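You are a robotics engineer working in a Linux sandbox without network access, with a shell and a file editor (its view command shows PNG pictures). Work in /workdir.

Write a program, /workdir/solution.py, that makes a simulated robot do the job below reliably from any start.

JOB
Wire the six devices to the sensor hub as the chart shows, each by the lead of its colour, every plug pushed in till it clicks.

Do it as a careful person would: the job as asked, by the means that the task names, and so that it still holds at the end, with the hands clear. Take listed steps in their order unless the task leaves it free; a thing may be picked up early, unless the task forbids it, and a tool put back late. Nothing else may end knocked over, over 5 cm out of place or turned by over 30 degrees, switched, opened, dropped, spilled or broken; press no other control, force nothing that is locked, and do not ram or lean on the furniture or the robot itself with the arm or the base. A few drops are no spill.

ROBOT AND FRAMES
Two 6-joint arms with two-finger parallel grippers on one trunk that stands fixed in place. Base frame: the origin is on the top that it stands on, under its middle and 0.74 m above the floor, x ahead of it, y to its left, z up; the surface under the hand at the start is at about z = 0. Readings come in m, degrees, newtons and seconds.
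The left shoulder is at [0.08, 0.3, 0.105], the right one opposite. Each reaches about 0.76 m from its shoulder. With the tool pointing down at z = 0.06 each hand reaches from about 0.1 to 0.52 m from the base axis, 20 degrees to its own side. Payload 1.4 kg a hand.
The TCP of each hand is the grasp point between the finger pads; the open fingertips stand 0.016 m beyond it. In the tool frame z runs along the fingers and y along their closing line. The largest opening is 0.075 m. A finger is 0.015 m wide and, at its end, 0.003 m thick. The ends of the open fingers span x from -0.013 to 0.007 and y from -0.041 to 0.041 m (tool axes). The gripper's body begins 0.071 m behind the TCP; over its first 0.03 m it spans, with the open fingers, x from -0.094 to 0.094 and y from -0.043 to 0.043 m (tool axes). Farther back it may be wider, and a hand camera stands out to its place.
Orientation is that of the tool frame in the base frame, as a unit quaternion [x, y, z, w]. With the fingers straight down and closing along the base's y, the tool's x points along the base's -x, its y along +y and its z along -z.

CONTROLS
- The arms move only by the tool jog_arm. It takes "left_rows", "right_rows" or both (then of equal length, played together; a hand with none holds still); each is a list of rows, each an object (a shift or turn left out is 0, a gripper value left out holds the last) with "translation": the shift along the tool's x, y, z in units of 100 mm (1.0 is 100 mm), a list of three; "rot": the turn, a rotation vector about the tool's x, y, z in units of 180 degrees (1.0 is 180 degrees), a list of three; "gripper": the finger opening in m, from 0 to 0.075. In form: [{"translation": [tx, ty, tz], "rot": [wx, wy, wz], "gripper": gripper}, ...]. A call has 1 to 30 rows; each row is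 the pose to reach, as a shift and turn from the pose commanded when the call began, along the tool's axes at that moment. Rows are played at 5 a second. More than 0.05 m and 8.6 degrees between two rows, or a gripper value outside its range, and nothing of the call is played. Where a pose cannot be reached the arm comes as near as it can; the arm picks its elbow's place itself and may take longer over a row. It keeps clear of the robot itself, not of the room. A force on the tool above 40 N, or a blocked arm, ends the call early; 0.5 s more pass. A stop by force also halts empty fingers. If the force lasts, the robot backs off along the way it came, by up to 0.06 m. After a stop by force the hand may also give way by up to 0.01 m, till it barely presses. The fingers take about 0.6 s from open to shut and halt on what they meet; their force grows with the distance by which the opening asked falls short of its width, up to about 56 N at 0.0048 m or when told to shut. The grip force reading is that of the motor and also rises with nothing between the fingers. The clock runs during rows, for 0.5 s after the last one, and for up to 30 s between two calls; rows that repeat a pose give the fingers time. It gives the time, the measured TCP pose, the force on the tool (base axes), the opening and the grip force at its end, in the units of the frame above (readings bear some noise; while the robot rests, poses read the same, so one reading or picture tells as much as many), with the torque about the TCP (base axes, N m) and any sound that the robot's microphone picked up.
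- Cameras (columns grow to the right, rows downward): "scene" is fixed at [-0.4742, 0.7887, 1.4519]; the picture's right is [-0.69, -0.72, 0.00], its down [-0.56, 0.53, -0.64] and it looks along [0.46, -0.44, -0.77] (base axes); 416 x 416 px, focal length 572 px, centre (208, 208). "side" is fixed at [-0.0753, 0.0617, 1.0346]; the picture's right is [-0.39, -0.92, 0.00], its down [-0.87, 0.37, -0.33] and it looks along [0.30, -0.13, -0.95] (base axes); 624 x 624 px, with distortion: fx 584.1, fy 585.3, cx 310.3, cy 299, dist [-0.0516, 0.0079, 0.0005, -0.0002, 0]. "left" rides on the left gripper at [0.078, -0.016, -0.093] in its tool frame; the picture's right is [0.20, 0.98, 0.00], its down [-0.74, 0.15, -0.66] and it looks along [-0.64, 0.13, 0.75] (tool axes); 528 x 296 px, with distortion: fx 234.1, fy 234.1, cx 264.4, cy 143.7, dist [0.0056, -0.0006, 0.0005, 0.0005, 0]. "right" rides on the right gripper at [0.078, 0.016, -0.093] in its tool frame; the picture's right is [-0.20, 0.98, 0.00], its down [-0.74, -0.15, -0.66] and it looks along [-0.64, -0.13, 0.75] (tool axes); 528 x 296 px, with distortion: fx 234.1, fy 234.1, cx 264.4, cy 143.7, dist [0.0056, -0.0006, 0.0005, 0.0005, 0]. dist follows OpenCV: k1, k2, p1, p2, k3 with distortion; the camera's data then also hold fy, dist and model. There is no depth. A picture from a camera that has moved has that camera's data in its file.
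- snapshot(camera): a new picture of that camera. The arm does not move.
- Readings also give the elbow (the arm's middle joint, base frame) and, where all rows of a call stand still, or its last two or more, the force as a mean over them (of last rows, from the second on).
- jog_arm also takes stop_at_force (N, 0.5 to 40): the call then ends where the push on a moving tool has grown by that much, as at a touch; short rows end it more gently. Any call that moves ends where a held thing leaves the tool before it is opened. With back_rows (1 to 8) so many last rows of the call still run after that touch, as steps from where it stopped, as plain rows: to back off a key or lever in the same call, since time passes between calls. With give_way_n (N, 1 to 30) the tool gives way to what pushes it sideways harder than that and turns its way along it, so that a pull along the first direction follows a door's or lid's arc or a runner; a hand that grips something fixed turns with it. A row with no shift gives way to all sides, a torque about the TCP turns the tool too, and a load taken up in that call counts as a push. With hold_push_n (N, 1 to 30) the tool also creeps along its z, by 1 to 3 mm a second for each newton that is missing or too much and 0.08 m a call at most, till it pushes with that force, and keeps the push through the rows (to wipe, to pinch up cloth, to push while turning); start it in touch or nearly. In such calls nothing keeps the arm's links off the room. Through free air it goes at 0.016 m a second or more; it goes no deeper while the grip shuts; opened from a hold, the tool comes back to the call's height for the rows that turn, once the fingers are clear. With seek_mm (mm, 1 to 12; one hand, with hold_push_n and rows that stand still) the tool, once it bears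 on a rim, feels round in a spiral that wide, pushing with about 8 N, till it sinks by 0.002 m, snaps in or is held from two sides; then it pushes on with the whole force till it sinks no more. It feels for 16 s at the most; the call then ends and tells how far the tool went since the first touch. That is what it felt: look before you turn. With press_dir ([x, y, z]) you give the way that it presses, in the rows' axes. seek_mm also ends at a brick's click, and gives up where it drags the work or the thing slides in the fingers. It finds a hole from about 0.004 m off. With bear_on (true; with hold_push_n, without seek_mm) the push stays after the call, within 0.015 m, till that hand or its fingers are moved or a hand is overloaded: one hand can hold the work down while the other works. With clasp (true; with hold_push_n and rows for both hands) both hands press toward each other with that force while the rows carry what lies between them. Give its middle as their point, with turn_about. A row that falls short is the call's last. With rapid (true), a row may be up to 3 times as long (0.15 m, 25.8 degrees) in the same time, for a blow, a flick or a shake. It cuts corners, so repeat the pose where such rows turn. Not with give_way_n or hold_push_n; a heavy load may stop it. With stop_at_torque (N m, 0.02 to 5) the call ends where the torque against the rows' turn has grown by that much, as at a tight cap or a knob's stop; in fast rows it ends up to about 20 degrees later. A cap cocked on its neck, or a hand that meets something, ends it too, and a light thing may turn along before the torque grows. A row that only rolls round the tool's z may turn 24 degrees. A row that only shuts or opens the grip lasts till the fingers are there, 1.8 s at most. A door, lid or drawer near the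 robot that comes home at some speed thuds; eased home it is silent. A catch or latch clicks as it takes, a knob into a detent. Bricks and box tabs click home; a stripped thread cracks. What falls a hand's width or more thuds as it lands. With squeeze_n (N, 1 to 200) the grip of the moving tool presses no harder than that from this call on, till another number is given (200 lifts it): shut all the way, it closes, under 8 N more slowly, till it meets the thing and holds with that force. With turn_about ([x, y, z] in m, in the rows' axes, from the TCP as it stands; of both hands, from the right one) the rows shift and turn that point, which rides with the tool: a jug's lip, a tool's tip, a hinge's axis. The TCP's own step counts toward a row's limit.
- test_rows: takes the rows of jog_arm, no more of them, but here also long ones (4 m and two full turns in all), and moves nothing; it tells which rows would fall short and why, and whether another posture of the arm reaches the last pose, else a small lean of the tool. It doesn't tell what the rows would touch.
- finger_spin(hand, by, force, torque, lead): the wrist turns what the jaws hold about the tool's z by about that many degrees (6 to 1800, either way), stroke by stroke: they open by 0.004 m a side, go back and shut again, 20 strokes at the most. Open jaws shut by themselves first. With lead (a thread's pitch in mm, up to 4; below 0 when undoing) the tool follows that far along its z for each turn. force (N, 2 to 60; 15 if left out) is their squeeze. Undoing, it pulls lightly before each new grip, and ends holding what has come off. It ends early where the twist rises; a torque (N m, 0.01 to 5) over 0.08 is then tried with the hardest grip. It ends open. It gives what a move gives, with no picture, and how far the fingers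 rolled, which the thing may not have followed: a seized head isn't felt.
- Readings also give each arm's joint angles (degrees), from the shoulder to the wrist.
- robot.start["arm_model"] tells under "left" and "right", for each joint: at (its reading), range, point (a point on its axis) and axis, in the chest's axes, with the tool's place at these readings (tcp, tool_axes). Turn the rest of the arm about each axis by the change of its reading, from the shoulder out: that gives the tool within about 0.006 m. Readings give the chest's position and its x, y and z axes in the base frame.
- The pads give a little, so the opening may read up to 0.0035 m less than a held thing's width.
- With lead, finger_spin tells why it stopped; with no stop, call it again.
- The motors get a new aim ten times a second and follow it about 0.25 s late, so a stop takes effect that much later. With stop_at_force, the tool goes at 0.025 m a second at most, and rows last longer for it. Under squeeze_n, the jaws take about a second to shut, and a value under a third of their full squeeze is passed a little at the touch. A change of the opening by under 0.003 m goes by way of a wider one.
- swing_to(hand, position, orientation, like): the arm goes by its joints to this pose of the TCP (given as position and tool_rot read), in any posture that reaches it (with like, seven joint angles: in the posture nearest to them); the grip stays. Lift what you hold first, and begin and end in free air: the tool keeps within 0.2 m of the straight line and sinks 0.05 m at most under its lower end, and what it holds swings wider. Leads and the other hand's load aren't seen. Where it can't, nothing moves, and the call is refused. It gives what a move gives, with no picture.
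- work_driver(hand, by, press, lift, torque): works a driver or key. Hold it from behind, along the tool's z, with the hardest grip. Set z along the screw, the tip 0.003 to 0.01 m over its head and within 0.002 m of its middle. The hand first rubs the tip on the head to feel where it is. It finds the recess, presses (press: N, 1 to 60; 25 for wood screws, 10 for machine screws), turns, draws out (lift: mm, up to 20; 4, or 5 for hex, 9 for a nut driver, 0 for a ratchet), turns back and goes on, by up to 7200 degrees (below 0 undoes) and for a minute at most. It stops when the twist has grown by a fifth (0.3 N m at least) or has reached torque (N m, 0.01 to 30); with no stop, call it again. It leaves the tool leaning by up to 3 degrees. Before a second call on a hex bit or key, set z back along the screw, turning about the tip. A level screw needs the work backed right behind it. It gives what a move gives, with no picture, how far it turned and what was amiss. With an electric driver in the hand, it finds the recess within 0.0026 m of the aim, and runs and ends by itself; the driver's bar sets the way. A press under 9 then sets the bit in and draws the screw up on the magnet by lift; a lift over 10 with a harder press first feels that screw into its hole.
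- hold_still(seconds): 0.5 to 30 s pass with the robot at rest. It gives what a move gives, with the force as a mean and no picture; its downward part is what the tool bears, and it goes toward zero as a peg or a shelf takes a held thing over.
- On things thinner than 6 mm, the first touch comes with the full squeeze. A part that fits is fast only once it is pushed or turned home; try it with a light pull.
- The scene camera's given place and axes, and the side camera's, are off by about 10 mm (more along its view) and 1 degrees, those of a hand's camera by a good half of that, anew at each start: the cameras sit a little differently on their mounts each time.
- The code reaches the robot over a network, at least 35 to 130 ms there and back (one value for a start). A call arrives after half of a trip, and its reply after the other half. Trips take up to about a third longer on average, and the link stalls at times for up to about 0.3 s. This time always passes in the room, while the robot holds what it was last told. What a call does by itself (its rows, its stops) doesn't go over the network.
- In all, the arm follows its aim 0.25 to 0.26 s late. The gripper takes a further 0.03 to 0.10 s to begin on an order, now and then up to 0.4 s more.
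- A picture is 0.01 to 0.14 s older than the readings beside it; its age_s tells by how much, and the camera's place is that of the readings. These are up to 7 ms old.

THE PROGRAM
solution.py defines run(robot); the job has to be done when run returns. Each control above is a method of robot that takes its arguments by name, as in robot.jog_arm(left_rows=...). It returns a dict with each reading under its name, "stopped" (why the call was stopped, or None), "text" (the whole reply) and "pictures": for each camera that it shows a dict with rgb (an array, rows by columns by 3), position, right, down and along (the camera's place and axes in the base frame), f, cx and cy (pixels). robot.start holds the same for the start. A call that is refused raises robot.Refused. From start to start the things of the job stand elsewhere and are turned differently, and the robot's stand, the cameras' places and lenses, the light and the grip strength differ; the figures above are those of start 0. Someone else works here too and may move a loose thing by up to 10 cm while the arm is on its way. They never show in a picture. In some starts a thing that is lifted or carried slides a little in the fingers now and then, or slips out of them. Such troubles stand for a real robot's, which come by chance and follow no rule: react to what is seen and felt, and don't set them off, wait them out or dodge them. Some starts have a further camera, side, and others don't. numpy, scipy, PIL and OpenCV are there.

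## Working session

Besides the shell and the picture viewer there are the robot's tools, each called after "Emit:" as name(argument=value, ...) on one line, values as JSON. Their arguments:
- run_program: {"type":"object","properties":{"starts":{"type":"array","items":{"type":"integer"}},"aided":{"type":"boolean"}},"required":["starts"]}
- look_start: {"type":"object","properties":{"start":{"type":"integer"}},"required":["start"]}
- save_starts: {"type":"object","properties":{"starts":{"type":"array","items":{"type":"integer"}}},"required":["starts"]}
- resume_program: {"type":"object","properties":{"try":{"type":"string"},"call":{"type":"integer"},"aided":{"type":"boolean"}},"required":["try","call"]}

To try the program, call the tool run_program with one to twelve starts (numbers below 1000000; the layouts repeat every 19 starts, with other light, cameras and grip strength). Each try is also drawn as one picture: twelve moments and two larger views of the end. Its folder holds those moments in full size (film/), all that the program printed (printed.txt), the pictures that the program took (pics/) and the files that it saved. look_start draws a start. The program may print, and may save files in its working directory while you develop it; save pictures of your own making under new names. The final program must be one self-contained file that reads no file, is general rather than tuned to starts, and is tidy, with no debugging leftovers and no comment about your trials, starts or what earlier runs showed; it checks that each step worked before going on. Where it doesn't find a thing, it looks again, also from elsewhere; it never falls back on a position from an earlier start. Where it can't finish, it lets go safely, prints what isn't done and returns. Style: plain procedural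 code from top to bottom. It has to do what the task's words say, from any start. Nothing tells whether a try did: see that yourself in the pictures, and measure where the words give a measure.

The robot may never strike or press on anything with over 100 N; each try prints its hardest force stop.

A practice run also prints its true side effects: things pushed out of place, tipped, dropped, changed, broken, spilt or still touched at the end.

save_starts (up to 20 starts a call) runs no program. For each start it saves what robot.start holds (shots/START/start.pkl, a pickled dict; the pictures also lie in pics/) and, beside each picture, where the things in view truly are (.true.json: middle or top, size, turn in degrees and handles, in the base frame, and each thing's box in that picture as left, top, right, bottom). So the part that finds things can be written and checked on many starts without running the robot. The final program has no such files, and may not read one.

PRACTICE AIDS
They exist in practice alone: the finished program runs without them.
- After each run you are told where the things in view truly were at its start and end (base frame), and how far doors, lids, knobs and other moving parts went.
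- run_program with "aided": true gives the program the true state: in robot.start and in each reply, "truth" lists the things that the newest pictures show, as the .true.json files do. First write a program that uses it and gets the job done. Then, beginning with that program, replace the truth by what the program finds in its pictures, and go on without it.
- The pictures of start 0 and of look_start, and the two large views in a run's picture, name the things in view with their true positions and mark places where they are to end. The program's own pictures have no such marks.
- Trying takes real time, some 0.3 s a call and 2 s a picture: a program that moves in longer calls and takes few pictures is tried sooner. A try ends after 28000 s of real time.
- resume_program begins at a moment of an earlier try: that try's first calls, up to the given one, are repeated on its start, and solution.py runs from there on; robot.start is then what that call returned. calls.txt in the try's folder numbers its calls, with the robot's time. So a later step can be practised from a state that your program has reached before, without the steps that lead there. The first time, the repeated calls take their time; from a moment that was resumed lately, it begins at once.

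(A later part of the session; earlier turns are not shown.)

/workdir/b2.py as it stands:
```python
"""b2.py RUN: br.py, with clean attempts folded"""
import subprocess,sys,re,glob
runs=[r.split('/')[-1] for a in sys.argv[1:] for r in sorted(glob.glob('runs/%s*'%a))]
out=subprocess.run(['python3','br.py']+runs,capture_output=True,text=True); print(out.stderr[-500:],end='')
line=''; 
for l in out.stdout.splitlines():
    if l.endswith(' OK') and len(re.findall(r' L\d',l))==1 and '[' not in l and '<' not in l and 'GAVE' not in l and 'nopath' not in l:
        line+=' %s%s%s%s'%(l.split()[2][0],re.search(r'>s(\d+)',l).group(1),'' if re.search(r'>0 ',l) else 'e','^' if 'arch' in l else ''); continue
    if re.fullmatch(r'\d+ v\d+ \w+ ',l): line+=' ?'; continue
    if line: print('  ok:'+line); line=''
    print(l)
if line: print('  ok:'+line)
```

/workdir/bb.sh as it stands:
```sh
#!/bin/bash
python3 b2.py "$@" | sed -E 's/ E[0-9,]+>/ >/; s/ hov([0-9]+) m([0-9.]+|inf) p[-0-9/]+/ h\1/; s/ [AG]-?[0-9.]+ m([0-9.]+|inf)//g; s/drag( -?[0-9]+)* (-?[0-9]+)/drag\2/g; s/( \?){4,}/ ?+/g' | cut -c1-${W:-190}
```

Emit:
run_program(starts=[104,173,50,51,52,53,54,55,56,57,58,59], aided=true)

```text
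start 104: the program ran to its end; ended at 914 s after 724 calls; force stops 1, the hardest at 43 N; side effects: none; picture: runs/038_start104/film.png
truly, at the start (base frame, m): grey lead middle [0.242, 0.145, 0.003]; grey plug middle [0.367, 0.169, 0.007], turned -94.0 degrees; grey plug middle [0.362, 0.105, 0.007], turned -94.0 degrees; yellow lead middle [0.226, 0.001, 0.003]; yellow plug middle [0.352, 0.014, 0.007], turned -97.0 degrees; yellow plug middle [0.342, -0.048, 0.007], turned -102.0 degrees; orange lead middle [0.278, 0.226, 0.003]; orange plug middle [0.398, 0.269, 0.007], turned -85.0 degrees; orange plug middle [0.403, 0.205, 0.007], turned -85.0 degrees; blue lead middle [0.218, -0.265, 0.003]; blue plug middle [0.34, -0.23, 0.007], turned -88.0 degrees; blue plug middle [0.341, -0.294, 0.007], turned -88.0 degrees; green lead middle [0.283, -0.334, 0.003]; green plug middle [0.414, -0.329, 0.007], turned -113.0 degrees; green plug middle [0.389, -0.388, 0.007], turned -113.0 degrees; purple lead middle [0.2, -0.105, 0.003]
truly, at the end (base frame, m): grey lead middle [0.367, 0.124, 0.026]; grey plug middle [0.455, 0.287, 0.035], turned -89.0 degrees; grey plug middle [0.455, -0.025, 0.035], turned -90.0 degrees; yellow lead middle [0.366, 0.097, 0.021]; yellow plug middle [0.455, 0.017, 0.035], turned -90.0 degrees; yellow plug middle [0.455, 0.197, 0.035], turned -90.0 degrees; orange lead middle [0.368, 0.024, 0.023]; orange plug middle [0.455, -0.108, 0.035], turned 88.0 degrees; orange plug middle [0.455, 0.107, 0.035], turned -90.0 degrees; blue lead middle [0.344, -0.175, 0.018]; blue plug middle [0.455, -0.067, 0.035], turned -90.0 degrees; blue plug middle [0.455, -0.283, 0.035], turned -90.0 degrees; green lead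 middle [0.346, -0.306, 0.019]; green plug middle [0.455, -0.193, 0.035], turned -89.0 degrees; green plug middle [0.455, -0.373, 0.035], turned -90.0 degrees; purple lead middle [0.369, -0.303, 0.026]
filled 12 clock 913.9

start 173: the program ran to its end; ended at 2802 s after 2037 calls; force stops 2, the hardest at 40 N; side effects: none; picture: runs/038_start173/film.png
truly, at the start (base frame, m): grey lead middle [0.229, 0.125, 0.003]; grey plug middle [0.331, 0.201, 0.007], turned -68.0 degrees; grey plug middle [0.355, 0.142, 0.007], turned -68.0 degrees; yellow lead middle [0.231, -0.026, 0.004]; yellow plug middle [0.336, 0.046, 0.007], turned -68.0 degrees; yellow plug middle [0.357, -0.015, 0.007], turned -70.0 degrees; orange lead middle [0.25, 0.3, 0.003]; orange plug middle [0.373, 0.333, 0.007], turned -89.0 degrees; orange plug middle [0.373, 0.269, 0.007], turned -89.0 degrees; blue lead middle [0.256, -0.175, 0.003]; blue plug middle [0.38, -0.201, 0.007], turned -116.0 degrees; blue plug middle [0.351, -0.258, 0.007], turned -116.0 degrees; green lead middle [0.296, -0.382, 0.003]; green plug middle [0.409, -0.324, 0.007], turned -77.0 degrees; green plug middle [0.423, -0.387, 0.007], turned -77.0 degrees; purple lead middle [0.284, -0.093, 0.004]
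truly, at the end (base frame, m): grey lead middle [0.366, 0.18, 0.016]; grey plug middle [0.455, 0.336, 0.035], turned -88.0 degrees; grey plug middle [0.454, 0.026, 0.035], turned -93.0 degrees; yellow lead middle [0.392, 0.088, 0.024]; yellow plug middle [0.452, 0.066, 0.035], turned -88.0 degrees; yellow plug middle [0.452, 0.245, 0.035], turned -86.0 degrees; orange lead middle [0.375, 0.053, 0.033]; orange plug middle [0.454, -0.058, 0.035], turned -92.0 degrees; orange plug middle [0.454, 0.156, 0.035], turned -87.0 degrees; blue lead middle [0.346, -0.123, 0.012]; blue plug middle [0.455, -0.017, 0.034], turned -90.0 degrees; blue plug middle [0.455, -0.233, 0.034], turned -91.0 degrees; green lead middle [0.369, -0.24, 0.014]; green plug middle [0.454, -0.323, 0.035], turned -91.0 degrees; green plug middle [0.455, -0.143, 0.035], turned -89.0 degrees; purple lead middle [0.428, -0.055, 0.039]
dev limit
filled 11 clock 2801.8

start 50: the program ran to its end; ended at 995 s after 804 calls; force stops 0; side effects: none; picture: runs/038_start50/film.png
truly, at the start (base frame, m): grey lead middle [0.194, 0.114, 0.004]; grey plug middle [0.319, 0.153, 0.007], turned -86.0 degrees; grey plug middle [0.312, 0.1, 0.007], turned -79.0 degrees; yellow lead middle [0.227, 0.047, 0.004]; yellow plug middle [0.353, 0.032, 0.007], turned -111.0 degrees; yellow plug middle [0.331, -0.024, 0.007], turned -115.0 degrees; orange lead middle [0.296, 0.239, 0.003]; orange plug middle [0.375, 0.338, 0.007], turned -53.0 degrees; orange plug middle [0.414, 0.287, 0.007], turned -53.0 degrees; blue lead middle [0.158, -0.15, 0.003]; blue plug middle [0.284, -0.162, 0.007], turned -110.0 degrees; blue plug middle [0.262, -0.222, 0.007], turned -110.0 degrees;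 green lead middle [0.21, -0.341, 0.003]; green plug middle [0.336, -0.358, 0.007], turned -112.0 degrees; green plug middle [0.311, -0.417, 0.007], turned -112.0 degrees; purple lead middle [0.278, -0.04, 0.003]
truly, at the end (base frame, m): grey lead middle [0.367, 0.174, 0.022]; grey plug middle [0.455, 0.337, 0.035], turned -90.0 degrees; grey plug middle [0.455, 0.025, 0.035], turned -90.0 degrees; yellow lead middle [0.422, 0.204, 0.018]; yellow plug middle [0.455, 0.067, 0.034], turned -90.0 degrees; yellow plug middle [0.455, 0.247, 0.035], turned -90.0 degrees; orange lead middle [0.373, 0.055, 0.022]; orange plug middle [0.455, -0.059, 0.035], turned -90.0 degrees; orange plug middle [0.455, 0.157, 0.035], turned -90.0 degrees; blue lead middle [0.345, -0.124, 0.017]; blue plug middle [0.455, -0.018, 0.035], turned -88.0 degrees; blue plug middle [0.455, -0.233, 0.035], turned -91.0 degrees; green lead middle [0.361, -0.231, 0.016]; green plug middle [0.455, -0.323, 0.034], turned -90.0 degrees; green plug middle [0.455, -0.143, 0.035], turned -90.0 degrees; purple lead middle [0.372, -0.257, 0.026]
filled 12 clock 995.4

start 51: the program ran to its end; ended at 910 s after 775 calls; force stops 1, the hardest at 40 N; side effects: none; picture: runs/038_start51/film.png
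truly, at the start (base frame, m): grey lead middle [0.253, 0.019, 0.004]; grey plug middle [0.378, 0.043, 0.007], turned -94.0 degrees; grey plug middle [0.373, -0.021, 0.007], turned -94.0 degrees; yellow lead middle [0.267, -0.022, 0.003]; yellow plug middle [0.39, 0.01, 0.007], turned -90.0 degrees; yellow plug middle [0.39, -0.054, 0.007], turned -90.0 degrees; orange lead middle [0.288, 0.117, 0.003]; orange plug middle [0.388, 0.195, 0.007], turned -67.0 degrees; orange plug middle [0.413, 0.136, 0.007], turned -67.0 degrees; blue lead middle [0.298, -0.338, 0.003]; blue plug middle [0.389, -0.249, 0.007], turned -60.0 degrees; blue plug middle [0.421, -0.305, 0.007], turned -60.0 degrees; green lead middle [0.258, -0.445, 0.003]; green plug middle [0.376, -0.398, 0.007], turned -83.0 degrees; green plug middle [0.384, -0.462, 0.007], turned -83.0 degrees; purple lead middle [0.225, -0.143, 0.003]
truly, at the end (base frame, m): grey lead middle [0.366, 0.125, 0.021]; grey plug middle [0.455, 0.287, 0.035], turned -89.0 degrees; grey plug middle [0.455, -0.025, 0.035], turned -90.0 degrees; yellow lead middle [0.366, 0.092, 0.017]; yellow plug middle [0.455, 0.017, 0.034], turned -90.0 degrees; yellow plug middle [0.455, 0.197, 0.035], turned -90.0 degrees; orange lead middle [0.373, 0.01, 0.022]; orange plug middle [0.455, -0.109, 0.034], turned -94.0 degrees; orange plug middle [0.455, 0.107, 0.035], turned -90.0 degrees; blue lead middle [0.346, -0.177, 0.014]; blue plug middle [0.455, -0.067, 0.035], turned -90.0 degrees; blue plug middle [0.455, -0.283, 0.035], turned -91.0 degrees; green lead middle [0.358, -0.282, 0.018]; green plug middle [0.455, -0.373, 0.034], turned -91.0 degrees; green plug middle [0.455, -0.193, 0.034], turned -90.0 degrees; purple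 lead middle [0.372, -0.305, 0.027]
filled 12 clock 910.3

start 52: the program ran to its end; ended at 1319 s after 1095 calls; force stops 0; side effects: none; picture: runs/038_start52/film.png
truly, at the start (base frame, m): grey lead middle [0.294, 0.209, 0.003]; grey plug middle [0.385, 0.299, 0.007], turned -57.0 degrees; grey plug middle [0.412, 0.245, 0.007], turned -59.0 degrees; yellow lead middle [0.237, 0.137, 0.005]; yellow plug middle [0.358, 0.147, 0.007], turned -100.0 degrees; yellow plug middle [0.358, 0.085, 0.007], turned -102.0 degrees; orange lead middle [0.259, 0.458, 0.003]; orange plug middle [0.376, 0.411, 0.007], turned -127.0 degrees; orange plug middle [0.338, 0.359, 0.007], turned -127.0 degrees; blue lead middle [0.293, -0.136, 0.004]; blue plug middle [0.418, -0.115, 0.007], turned -95.0 degrees; blue plug middle [0.412, -0.178, 0.007], turned -96.0 degrees; green lead middle [0.193, -0.123, 0.003]; green plug middle [0.319, -0.139, 0.007], turned -112.0 degrees; green plug middle [0.294, -0.199, 0.007], turned -112.0 degrees; purple lead middle [0.278, -0.027, 0.003]
truly, at the end (base frame, m): grey lead middle [0.389, 0.28, 0.025]; grey plug middle [0.455, 0.437, 0.035], turned -90.0 degrees; grey plug middle [0.455, 0.125, 0.035], turned -91.0 degrees; yellow lead middle [0.358, 0.252, 0.018]; yellow plug middle [0.455, 0.167, 0.035], turned -90.0 degrees; yellow plug middle [0.455, 0.347, 0.035], turned -90.0 degrees; orange lead middle [0.352, 0.165, 0.027]; orange plug middle [0.455, 0.041, 0.035], turned -91.0 degrees; orange plug middle [0.455, 0.257, 0.034], turned -90.0 degrees; blue lead middle [0.351, -0.038, 0.026]; blue plug middle [0.454, -0.133, 0.034], turned -91.0 degrees; blue plug middle [0.455, 0.083,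 0.035], turned -90.0 degrees; green lead middle [0.374, -0.127, 0.023]; green plug middle [0.455, -0.223, 0.035], turned 98.0 degrees; green plug middle [0.455, -0.043, 0.034], turned -89.0 degrees; purple lead middle [0.367, -0.16, 0.019]
filled 12 clock 1318.9

start 53: the program ran to its end; ended at 1209 s after 1028 calls; force stops 1, the hardest at 40 N; side effects: none; picture: runs/038_start53/film.png
truly, at the start (base frame, m): grey lead middle [0.213, 0.21, 0.003]; grey plug middle [0.339, 0.199, 0.007], turned -110.0 degrees; grey plug middle [0.318, 0.139, 0.007], turned -110.0 degrees; yellow lead middle [0.283, 0.095, 0.003]; yellow plug middle [0.409, 0.105, 0.007], turned -100.0 degrees; yellow plug middle [0.398, 0.042, 0.007], turned -100.0 degrees; orange lead middle [0.289, 0.299, 0.003]; orange plug middle [0.404, 0.351, 0.007], turned -80.0 degrees; orange plug middle [0.415, 0.288, 0.007], turned -80.0 degrees; blue lead middle [0.245, -0.15, 0.006]; blue plug middle [0.364, -0.177, 0.007], turned -119.0 degrees; blue plug middle [0.339, -0.242, 0.007], turned -121.0 degrees; green lead middle [0.2, -0.433, 0.003]; green plug middle [0.303, -0.36, 0.007], turned -69.0 degrees; green plug middle [0.326, -0.42, 0.007], turned -69.0 degrees; purple lead middle [0.254, -0.117, 0.004]
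truly, at the end (base frame, m): grey lead middle [0.366, 0.181, 0.021]; grey plug middle [0.455, 0.337, 0.035], turned -90.0 degrees; grey plug middle [0.454, 0.025, 0.034], turned -91.0 degrees; yellow lead middle [0.34, 0.156, 0.015]; yellow plug middle [0.455, 0.247, 0.035], turned -90.0 degrees; yellow plug middle [0.455, 0.067, 0.034], turned -90.0 degrees; orange lead middle [0.344, 0.05, 0.021]; orange plug middle [0.455, 0.157, 0.035], turned -89.0 degrees; orange plug middle [0.455, -0.059, 0.035], turned -90.0 degrees; blue lead middle [0.371, -0.157, 0.03]; blue plug middle [0.455, -0.018, 0.034], turned -88.0 degrees; blue plug middle [0.454, -0.233, 0.034], turned -90.0 degrees; green lead middle [0.359, -0.235, 0.016]; green plug middle [0.455, -0.323, 0.035], turned -90.0 degrees; green plug middle [0.455, -0.143, 0.034], turned -90.0 degrees; purple lead middle [0.376, -0.255, 0.033]
filled 12 clock 1209.2

start 54: the program ran to its end; ended at 1148 s after 1007 calls; force stops 1, the hardest at 74 N; side effects: none; picture: runs/038_start54/film.png
truly, at the start (base frame, m): grey lead middle [0.301, 0.256, 0.003]; grey plug middle [0.422, 0.217, 0.007], turned -123.0 degrees; grey plug middle [0.387, 0.163, 0.007], turned -123.0 degrees; yellow lead middle [0.239, 0.119, 0.003]; yellow plug middle [0.365, 0.103, 0.007], turned -112.0 degrees; yellow plug middle [0.341, 0.044, 0.007], turned -112.0 degrees; orange lead middle [0.294, 0.379, 0.003]; orange plug middle [0.42, 0.362, 0.007], turned -112.0 degrees; orange plug middle [0.396, 0.303, 0.007], turned -112.0 degrees; blue lead middle [0.241, -0.141, 0.003]; blue plug middle [0.365, -0.169, 0.007], turned -117.0 degrees; blue plug middle [0.335, -0.226, 0.007], turned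 -117.0 degrees; green lead middle [0.291, -0.269, 0.003]; green plug middle [0.418, -0.234, 0.007], turned -100.0 degrees; green plug middle [0.406, -0.298, 0.007], turned -100.0 degrees; purple lead middle [0.297, -0.005, 0.003]
truly, at the end (base frame, m): grey lead middle [0.376, 0.224, 0.023]; grey plug middle [0.455, 0.387, 0.035], turned -92.0 degrees; grey plug middle [0.455, 0.075, 0.035], turned -91.0 degrees; yellow lead middle [0.358, 0.201, 0.017]; yellow plug middle [0.455, 0.117, 0.034], turned -90.0 degrees; yellow plug middle [0.455, 0.297, 0.035], turned -90.0 degrees; orange lead middle [0.353, 0.116, 0.03]; orange plug middle [0.455, -0.009, 0.035], turned -90.0 degrees; orange plug middle [0.455, 0.207, 0.035], turned -90.0 degrees; blue lead middle [0.38, -0.082, 0.019]; blue plug middle [0.455, -0.183, 0.035], turned -90.0 degrees; blue plug middle [0.455, 0.033, 0.035], turned -90.0 degrees; green lead middle [0.34, -0.19, 0.016]; green plug middle [0.455, -0.093, 0.035], turned -90.0 degrees; green plug middle [0.455, -0.273, 0.034], turned -91.0 degrees; purple lead middle [0.37, -0.207, 0.02]
filled 12 clock 1148.2

start 55: the program ran to its end; ended at 1024 s after 813 calls; force stops 0; side effects: none; picture: runs/038_start55/film.png
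truly, at the start (base frame, m): grey lead middle [0.255, 0.142, 0.004]; grey plug middle [0.369, 0.201, 0.007], turned -76.0 degrees; grey plug middle [0.379, 0.138, 0.007], turned -80.0 degrees; yellow lead middle [0.277, 0.08, 0.004]; yellow plug middle [0.403, 0.051, 0.007], turned -115.0 degrees; yellow plug middle [0.369, -0.002, 0.007], turned -117.0 degrees; orange lead middle [0.294, 0.324, 0.003]; orange plug middle [0.413, 0.369, 0.007], turned -83.0 degrees; orange plug middle [0.42, 0.306, 0.007], turned -83.0 degrees; blue lead middle [0.24, -0.259, 0.003]; blue plug middle [0.342, -0.184, 0.007], turned -68.0 degrees; blue plug middle [0.365, -0.244, 0.007], turned -68.0 degrees; green lead middle [0.298, -0.364, 0.003]; green plug middle [0.423, -0.343, 0.007], turned -95.0 degrees; green plug middle [0.418, -0.407, 0.007], turned -95.0 degrees; purple lead middle [0.292, -0.018, 0.003]
truly, at the end (base frame, m): grey lead middle [0.367, 0.18, 0.018]; grey plug middle [0.455, 0.337, 0.035], turned -90.0 degrees; grey plug middle [0.455, 0.025, 0.035], turned -90.0 degrees; yellow lead middle [0.359, 0.15, 0.02]; yellow plug middle [0.455, 0.067, 0.034], turned -90.0 degrees; yellow plug middle [0.455, 0.247, 0.035], turned -89.0 degrees; orange lead middle [0.351, 0.065, 0.03]; orange plug middle [0.455, -0.059, 0.035], turned -92.0 degrees; orange plug middle [0.455, 0.157, 0.035], turned -90.0 degrees; blue lead middle [0.346, -0.131, 0.014]; blue plug middle [0.455, -0.017, 0.034], turned -91.0 degrees; blue plug middle [0.455, -0.233, 0.034], turned -90.0 degrees; green lead middle [0.357, -0.232, 0.017]; green plug middle [0.455, -0.323, 0.035], turned -90.0 degrees; green plug middle [0.455, -0.143, 0.034], turned -88.0 degrees; purple lead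 middle [0.372, -0.257, 0.029]
filled 12 clock 1024.3

start 56: the program ran to its end; ended at 1101 s after 938 calls; force stops 0; side effects: none; picture: runs/038_start56/film.png
truly, at the start (base frame, m): grey lead middle [0.236, 0.155, 0.005]; grey plug middle [0.342, 0.231, 0.007], turned -68.0 degrees; grey plug middle [0.358, 0.168, 0.007], turned -66.0 degrees; yellow lead middle [0.26, 0.148, 0.005]; yellow plug middle [0.379, 0.096, 0.007], turned -125.0 degrees; yellow plug middle [0.333, 0.047, 0.007], turned -129.0 degrees; orange lead middle [0.298, 0.212, 0.004]; orange plug middle [0.404, 0.282, 0.007], turned -71.0 degrees; orange plug middle [0.424, 0.223, 0.007], turned -73.0 degrees; blue lead middle [0.251, -0.216, 0.004]; blue plug middle [0.345, -0.136, 0.007], turned -64.0 degrees; blue plug middle [0.377, -0.192, 0.007], turned -64.0 degrees; green lead middle [0.253, -0.309, 0.004]; green plug middle [0.379, -0.327, 0.007], turned -112.0 degrees; green plug middle [0.354, -0.385, 0.007], turned -112.0 degrees; purple lead middle [0.283, 0.003, 0.003]
truly, at the end (base frame, m): grey lead middle [0.367, 0.227, 0.02]; grey plug middle [0.455, 0.387, 0.035], turned -89.0 degrees; grey plug middle [0.455, 0.075, 0.035], turned -90.0 degrees; yellow lead middle [0.369, 0.201, 0.024]; yellow plug middle [0.455, 0.117, 0.035], turned -90.0 degrees; yellow plug middle [0.455, 0.297, 0.036], turned -79.0 degrees; orange lead middle [0.35, 0.113, 0.027]; orange plug middle [0.455, -0.009, 0.035], turned -90.0 degrees; orange plug middle [0.454, 0.207, 0.034], turned -88.0 degrees; blue lead middle [0.345, -0.084, 0.016]; blue plug middle [0.455, 0.033, 0.035], turned -89.0 degrees; blue plug middle [0.455, -0.183, 0.034], turned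 -91.0 degrees; green lead middle [0.379, -0.186, 0.03]; green plug middle [0.455, -0.273, 0.035], turned -90.0 degrees; green plug middle [0.455, -0.093, 0.034], turned -90.0 degrees; purple lead middle [0.377, -0.203, 0.024]
filled 12 clock 1101.1

start 57: the program ran to its end; ended at 1357 s after 1159 calls; force stops 1, the hardest at 60 N; side effects: none; picture: runs/038_start57/film.png
truly, at the start (base frame, m): grey lead middle [0.224, 0.185, 0.003]; grey plug middle [0.345, 0.223, 0.007], turned -88.0 degrees; grey plug middle [0.348, 0.159, 0.007], turned -88.0 degrees; yellow lead middle [0.211, 0.069, 0.004]; yellow plug middle [0.337, 0.093, 0.007], turned -95.0 degrees; yellow plug middle [0.329, 0.024, 0.007], turned -91.0 degrees; orange lead middle [0.22, 0.319, 0.003]; orange plug middle [0.334, 0.373, 0.007], turned -79.0 degrees; orange plug middle [0.347, 0.31, 0.007], turned -79.0 degrees; blue lead middle [0.197, -0.149, 0.003]; blue plug middle [0.317, -0.186, 0.007], turned -122.0 degrees; blue plug middle [0.284, -0.241, 0.007], turned -122.0 degrees; green lead middle [0.213, -0.401, 0.003]; green plug middle [0.318, -0.33, 0.007], turned -70.0 degrees; green plug middle [0.339, -0.39, 0.007], turned -70.0 degrees; purple lead middle [0.259, 0.001, 0.003]
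truly, at the end (base frame, m): grey lead middle [0.323, 0.222, 0.022]; grey plug middle [0.405, 0.387, 0.035], turned -90.0 degrees; grey plug middle [0.405, 0.075, 0.035], turned -90.0 degrees; yellow lead middle [0.307, 0.208, 0.018]; yellow plug middle [0.405, 0.117, 0.035], turned -90.0 degrees; yellow plug middle [0.405, 0.297, 0.034], turned -91.0 degrees; orange lead middle [0.307, 0.124, 0.035]; orange plug middle [0.405, -0.009, 0.035], turned -90.0 degrees; orange plug middle [0.405, 0.207, 0.034], turned -90.0 degrees; blue lead middle [0.317, -0.08, 0.023]; blue plug middle [0.404, -0.183, 0.034], turned -90.0 degrees; blue plug middle [0.405, 0.033, 0.034], turned -90.0 degrees; green lead middle [0.307, -0.182, 0.018]; green plug middle [0.405, -0.273, 0.035], turned -90.0 degrees; green plug middle [0.405, -0.093, 0.035], turned -90.0 degrees; purple lead middle [0.318, -0.209, 0.02]
filled 12 clock 1356.9

start 58: the program ran to its end; ended at 1068 s after 859 calls; force stops 1, the hardest at 43 N; side effects: none; picture: runs/038_start58/film.png
truly, at the start (base frame, m): grey lead middle [0.175, 0.083, 0.003]; grey plug middle [0.262, 0.158, 0.007], turned -69.0 degrees; grey plug middle [0.29, 0.141, 0.007], turned -52.0 degrees; yellow lead middle [0.179, -0.015, 0.005]; yellow plug middle [0.3, 0.01, 0.007], turned 106.0 degrees; yellow plug middle [0.29, -0.049, 0.008], turned 64.0 degrees; orange lead middle [0.241, 0.283, 0.003]; orange plug middle [0.368, 0.292, 0.007], turned -100.0 degrees; orange plug middle [0.356, 0.229, 0.007], turned -100.0 degrees; blue lead middle [0.24, -0.281, 0.005]; blue plug middle [0.364, -0.244, 0.007], turned -83.0 degrees; blue plug middle [0.36, -0.302, 0.007], turned -87.0 degrees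; green lead middle [0.191, -0.361, 0.004]; green plug middle [0.308, -0.404, 0.007], turned -122.0 degrees; green plug middle [0.274, -0.458, 0.007], turned -125.0 degrees; purple lead middle [0.252, -0.171, 0.003]
truly, at the end (base frame, m): grey lead middle [0.315, 0.131, 0.023]; grey plug middle [0.405, 0.287, 0.034], turned -89.0 degrees; grey plug middle [0.405, -0.025, 0.034], turned -89.0 degrees; yellow lead middle [0.29, 0.103, 0.015]; yellow plug middle [0.405, 0.017, 0.035], turned 90.0 degrees; yellow plug middle [0.404, 0.197, 0.034], turned 90.0 degrees; orange lead middle [0.312, -0.001, 0.021]; orange plug middle [0.405, -0.109, 0.035], turned -91.0 degrees; orange plug middle [0.405, 0.107, 0.034], turned -89.0 degrees; blue lead middle [0.295, -0.177, 0.016]; blue plug middle [0.405, -0.067, 0.035], turned -90.0 degrees; blue plug middle [0.405, -0.283, 0.034], turned -91.0 degrees; green lead middle [0.319, -0.274, 0.024]; green plug middle [0.405, -0.373, 0.035], turned -90.0 degrees; green plug middle [0.405, -0.193, 0.035], turned -90.0 degrees; purple lead middle [0.319, -0.304, 0.026]
filled 12 clock 1067.7

start 59: the program ran to its end; ended at 2800 s after 2016 calls; force stops 3, the hardest at 46 N; side effects: sw purple lead b is still touched; picture: runs/038_start59/film.png
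truly, at the start (base frame, m): grey lead middle [0.229, 0.125, 0.003]; grey plug middle [0.331, 0.201, 0.007], turned -68.0 degrees; grey plug middle [0.355, 0.142, 0.007], turned -68.0 degrees; yellow lead middle [0.231, -0.026, 0.004]; yellow plug middle [0.336, 0.046, 0.007], turned -68.0 degrees; yellow plug middle [0.357, -0.015, 0.007], turned -70.0 degrees; orange lead middle [0.25, 0.3, 0.003]; orange plug middle [0.373, 0.333, 0.007], turned -89.0 degrees; orange plug middle [0.373, 0.269, 0.007], turned -89.0 degrees; blue lead middle [0.256, -0.175, 0.003]; blue plug middle [0.38, -0.201, 0.007], turned -116.0 degrees; blue plug middle [0.351, -0.258, 0.007], turned -116.0 degrees; green lead middle [0.296, -0.382, 0.003]; green plug middle [0.409, -0.324, 0.007], turned -77.0 degrees; green plug middle [0.423, -0.387, 0.007], turned -77.0 degrees; purple lead middle [0.284, -0.093, 0.004]
truly, at the end (base frame, m): grey lead middle [0.363, 0.177, 0.021]; grey plug middle [0.454, 0.335, 0.035], turned -86.0 degrees; grey plug middle [0.451, 0.025, 0.035], turned -90.0 degrees; yellow lead middle [0.397, 0.09, 0.026]; yellow plug middle [0.453, 0.067, 0.035], turned -91.0 degrees; yellow plug middle [0.453, 0.247, 0.035], turned -90.0 degrees; orange lead middle [0.377, 0.051, 0.022]; orange plug middle [0.454, -0.059, 0.036], turned -89.0 degrees; orange plug middle [0.454, 0.156, 0.034], turned -88.0 degrees; blue lead middle [0.352, -0.113, 0.014]; blue plug middle [0.453, -0.018, 0.035], turned -87.0 degrees; blue plug middle [0.453, -0.232, 0.034], turned -92.0 degrees; green lead middle [0.357, -0.231, 0.018]; green plug middle [0.454, -0.322, 0.034], turned -93.0 degrees; green plug middle [0.455, -0.144, 0.035], turned -88.0 degrees; purple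 lead middle [0.32, -0.105, 0.011]
dev limit
filled 10 clock 2800.2
```

```bash
cd /workdir && ls && wc -l src/*.py
```

```text
a1.py
a2.py
a3.py
a4.py
a5.py
a6.py
al.py
al2.py
al3.py
al4.py
am.py
b2.py
ba1.pkl
ba1.py
ba13.pkl
ba2.pkl
ba2.py
ba3.py
ba6.pkl
ba8.pkl
ba_common.py
bb.sh
br.py
build.py
c1.py
c2.py
c3.py
c4.py
c5.py
c6.py
cal1.pkl
cal13.pkl
cal2.pkl
cal6.pkl
cal8.pkl
det1.pkl
det13.pkl
det2.pkl
det6.pkl
det8.pkl
dev_tail.py
devlib.py
devlib2.py
e1.py
e10.py
e2.py
e3.py
e4.py
e5.py
e6.py
e7.py
e8.py
e9.py
ed.py
f1.py
f2.py
g1.py
g2.py
g3.py
kin.py
l1.py
lib.py
lint.py
mv.py
o1.txt
o2.txt
old_p6_v1.txt
pics
q1.py
q2.py
r1.py
r2.py
r3.py
r4.py
runs
s1.py
shots
show.py
solution.py
src
src_v015
src_v022
src_v026
src_v028
src_v031
src_v032
src_v033
src_v038
start0
t1.py
t10.py
t11.py
t12.py
t13.py
t14.py
t15.py
t16.py
t17.py
t18.pkl
t18.py
t19.pkl
t19.py
t2.py
t20.py
t21.py
t22.py
t23.py
t24.py
t25.py
t26.py
t3.py
t4.py
t5.py
t6.py
t7.pkl
t7.py
t8.py
t9.py
util.py
v
vis.py
vis2.py
x1.py
x2.py
x3.py
x4.py
x5.py
  145 src/p1_head.py
  276 src/p2_arm.py
  238 src/p3_see.py
  159 src/p4_plugs.py
   83 src/p5_chart.py
  794 src/p6_job.py
 1695 total
```

```bash
cd /workdir && W=170 ./bb.sh 038_start59 | head -150
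```

```text
== 038_start59  chart 0.25 1.00  plan y3 g4 o2 g0 y1 p7 b9 b5 o6 g10 g8 p11
  ok: y3 g4 o2 y1^
276 v36 purp 413,-130 y-61 m0.01|448,-106 y-62 m0.01 >s7 l h37 >-17 drag0 down(356,-96,9,0)
329 v38 purp 393,-129 y-69 m0.02 >s11 l(0, 39) ASIDE h39 >0 down(357,-33,8,0)
375 v41 purp 422,-34 y20 m0.01|315,-110 y-76 m0.02
  ok: b9
426 v47 purp 436,2 y42 m0.01|317,-112 y-71 m0.01 >s7 r ASIDE h48 >-17 drag-1 down(305,-7,12,0)
  ok: b5 g10 g8
599 v64 purp 307,-34 y-7 m0.11|299,-96 y-87 m0.08 >s11 l(0, 39) h65 >26 TUG11/26 down(296,-90,9,0)
645 v67 purp 350,-71 y-11 m0.01|298,-96 y-71 m0.05 >s11 l(0, 39) h68 >26 TUG9/23 down(289,-88,9,0) >s11 SWAP
691 v70 purp 355,-71 y-12 m0.01|290,-94 y-85 m0.10 >s11 l(0, 39) h71 >0 down(266,-258,9,-43)
  ok: p7 o6^
865 v83 grey 404,221 y40 m0.06 >s0 l h84 >-45 drag1 down(357,194,9,0)
  ok: g0
954 v90 purp 273,-232 y-82 m0.04 >s11 l(0, 39) h91 >0 down(269,-275,12,-42)
997 v93 purp 273,-257 y-82 m0.08 >s11 l(0, 39) h94 >0 down(268,-218,11,-41)
1041 v96 purp 268,-221 y-68 m0.09 >s11 r h97 >0 down(355,-341,9,0)
1080 v99 purp 376,-315 y-62 m0.06 >s11 r h100 >0 TUG2/3 down(400,-392,10,0)
1126 v103 purp 394,-382 y-46 m0.17 >s11 r h104 >0 L107:3/5 [1164 F 40 N]/4 TUG5/8 down(367,-280,10,0) >s11 SWAP <pop> work7:-15True L109:5/8/13 [1240 F 40 N]/9 L111:1/3/5
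  ok: ?+
1331 v120 purp 430,-8 y19 m0.06 >s7 r h121 >-17 drag8 NOGRIP 9.6 drag8
1356 v122 purp 423,-33 y-3 m0.07 >s7 r h123 >-65 drag11 NOGRIP 2.0 drag7
1386 v124 purp 396,-25 y136 m0.27 >s7 r(0, 5) h125 >42 NOGRIP 0.0
  ok: ?
1416 v127 purp 434,-21 y3 m0.14 >s7 r h128 >-45 NOGRIP 0.0
1431 v129 purp 432,-23 y1 m0.14 >s7 r h130 >-65 NOGRIP 0.0
1446 v131 purp 431,-22 y-3 m0.14 >s7 r h132 >-45 NOGRIP 0.0
1460 v133 purp 432,-23 y3 m0.13 >s7 r h134 >-65 NOGRIP 0.0 >s7 SWAP <pop> work11:-15True OUT(267,-488,100) TUG10/12 L136:3/7/15 OK
1536 v137 purp 405,-47 y-55 m0.05 >s11 l(0, 39) h138 >-30 NOGRIP 0.0
1561 v139 purp 407,-47 y-61 m0.28 >s11 l(0, 39) h140 >-65 NOGRIP 0.0
  ok: ?
1588 v142 purp 406,-45 y-64 m0.13 >s11 l(0, 39) h143 >-45 NOGRIP 0.0
  ok: ? ?
1621 v146 purp 413,-43 y-52 m0.20 >s11 l(0, 20) h147 >-17 drag10 NOGRIP 3.6 drag11
1649 v148 purp 422,-42 y-57 m0.28 >s11 l(0, 39) h149 >-30 NOGRIP 0.0
1672 v150 purp 422,-37 y-134 m0.31 NO GRIP >s11 SWAP <pop> work7:-15True OUT(267,-488,100) <pop, pop> L152:-0/4/11 [1729 F 46 N]/8 OK EMPTY1 EMPTY3
1760 v159 yell 428,175 y23 m0.08|382,81 y102 m0.32 >s1 l h160 >-17 drag2 down(399,217,8,0)
1795 v161 yell 435,49 y24 m0.03|398,228 y12 m0.05 >s3 l h162 >-17 drag11 NOGRIP 5.6 drag4
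1821 v163 yell 435,83 y43 m0.05|400,245 y18 m0.06 >s3 r h164 >0 SNAGGED NOGRIP 12.8 drag4
  ok: y1e
1899 v171 yell 431,100 y60 m0.19 >s3 r h172 >-30 drag9 NOGRIP 3.0 drag10
1934 v173 yell 438,99 y66 m0.23 >s3 l(0, 5) h174 >-65 drag8 NOGRIP 2.8 drag4
1957 v175 yell 449,92 y50 m0.18 >s3 r h176 >-45 drag12 NOGRIP 3.2 drag9
1993 v177 yell 443,92 y40 m0.19 >s3 r h178 >-17 drag6 TUG5/18 down(419,76,13,0)
2034 v179 yell 427,77 y26 m0.19 >s3 l h180 >0 SNAGGED NOGRIP 12.8 drag7 >s3 SWAP <pop> work1:-15True L183:1/5/10/14 OK
2102 v184 yell 434,67 y45 m0.25 >s1 r h185 >-17 NOGRIP 16.4
2125 v186 yell 444,63 y54 m0.25 >s1 r h187
  ok: ? ? ?
2153 v191 yell 409,2 y151 m0.26
2158 v192 yell 421,7 y-92 m0.32
  ok: ? ?
2179 v195 yell 440,62 y33 m0.23
  ok: ?+
2263 v209 yell  >s1 l h210 >-30 drag11 NOGRIP 3.2 drag8
  ok: ? ?
2302 v213 yell 463,78 y55 m0.26
2307 v214 yell 422,10 y-81 m0.33
2313 v215 yell 402,-26 y-106 m0.26
  ok: ? ?
2333 v218 yell 406,-44 y-85 m0.29
  ok: ?+
2418 v232 yell  >s1 r(180, 39) h233
  ok: ? ? ?
2443 v237 yell 421,8 y-79 m0.30
2449 v238 yell 402,-26 y-107 m0.25
  ok: ?
2464 v240 yell 413,5 y66 m0.18 >s1 r(0, 20) h241 >-65 drag5 TUG6/23 down(393,-29,7,0) >s1 SWAP <pop> work3:-15True OUT(267,462,100) TUG15/25 L243:3/5/7 L245:7/10/16 OK
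2594 v246 yell 441,74 y-5 m0.12 >s3 l h247 >0 SNAGGED NOGRIP 12.4 drag11
2619 v249 yell 438,92 y17 m0.13 >s3 l h250 >-17 drag5 TUG6/17 down(402,88,9,0)
  ok: y3
2702 v256 purp 415,-15 y178 m0.23 NO GRIP
2704 v257 purp 417,-17 y179 m0.24
  ok: ?+
2738 v263 purp 416,-12 y142 m0.16 NO GRIP >s7 SWAP <pop> work11:-15True OUT(267,-488,100) TUG11/12 <thud> L265:4/7/16
```

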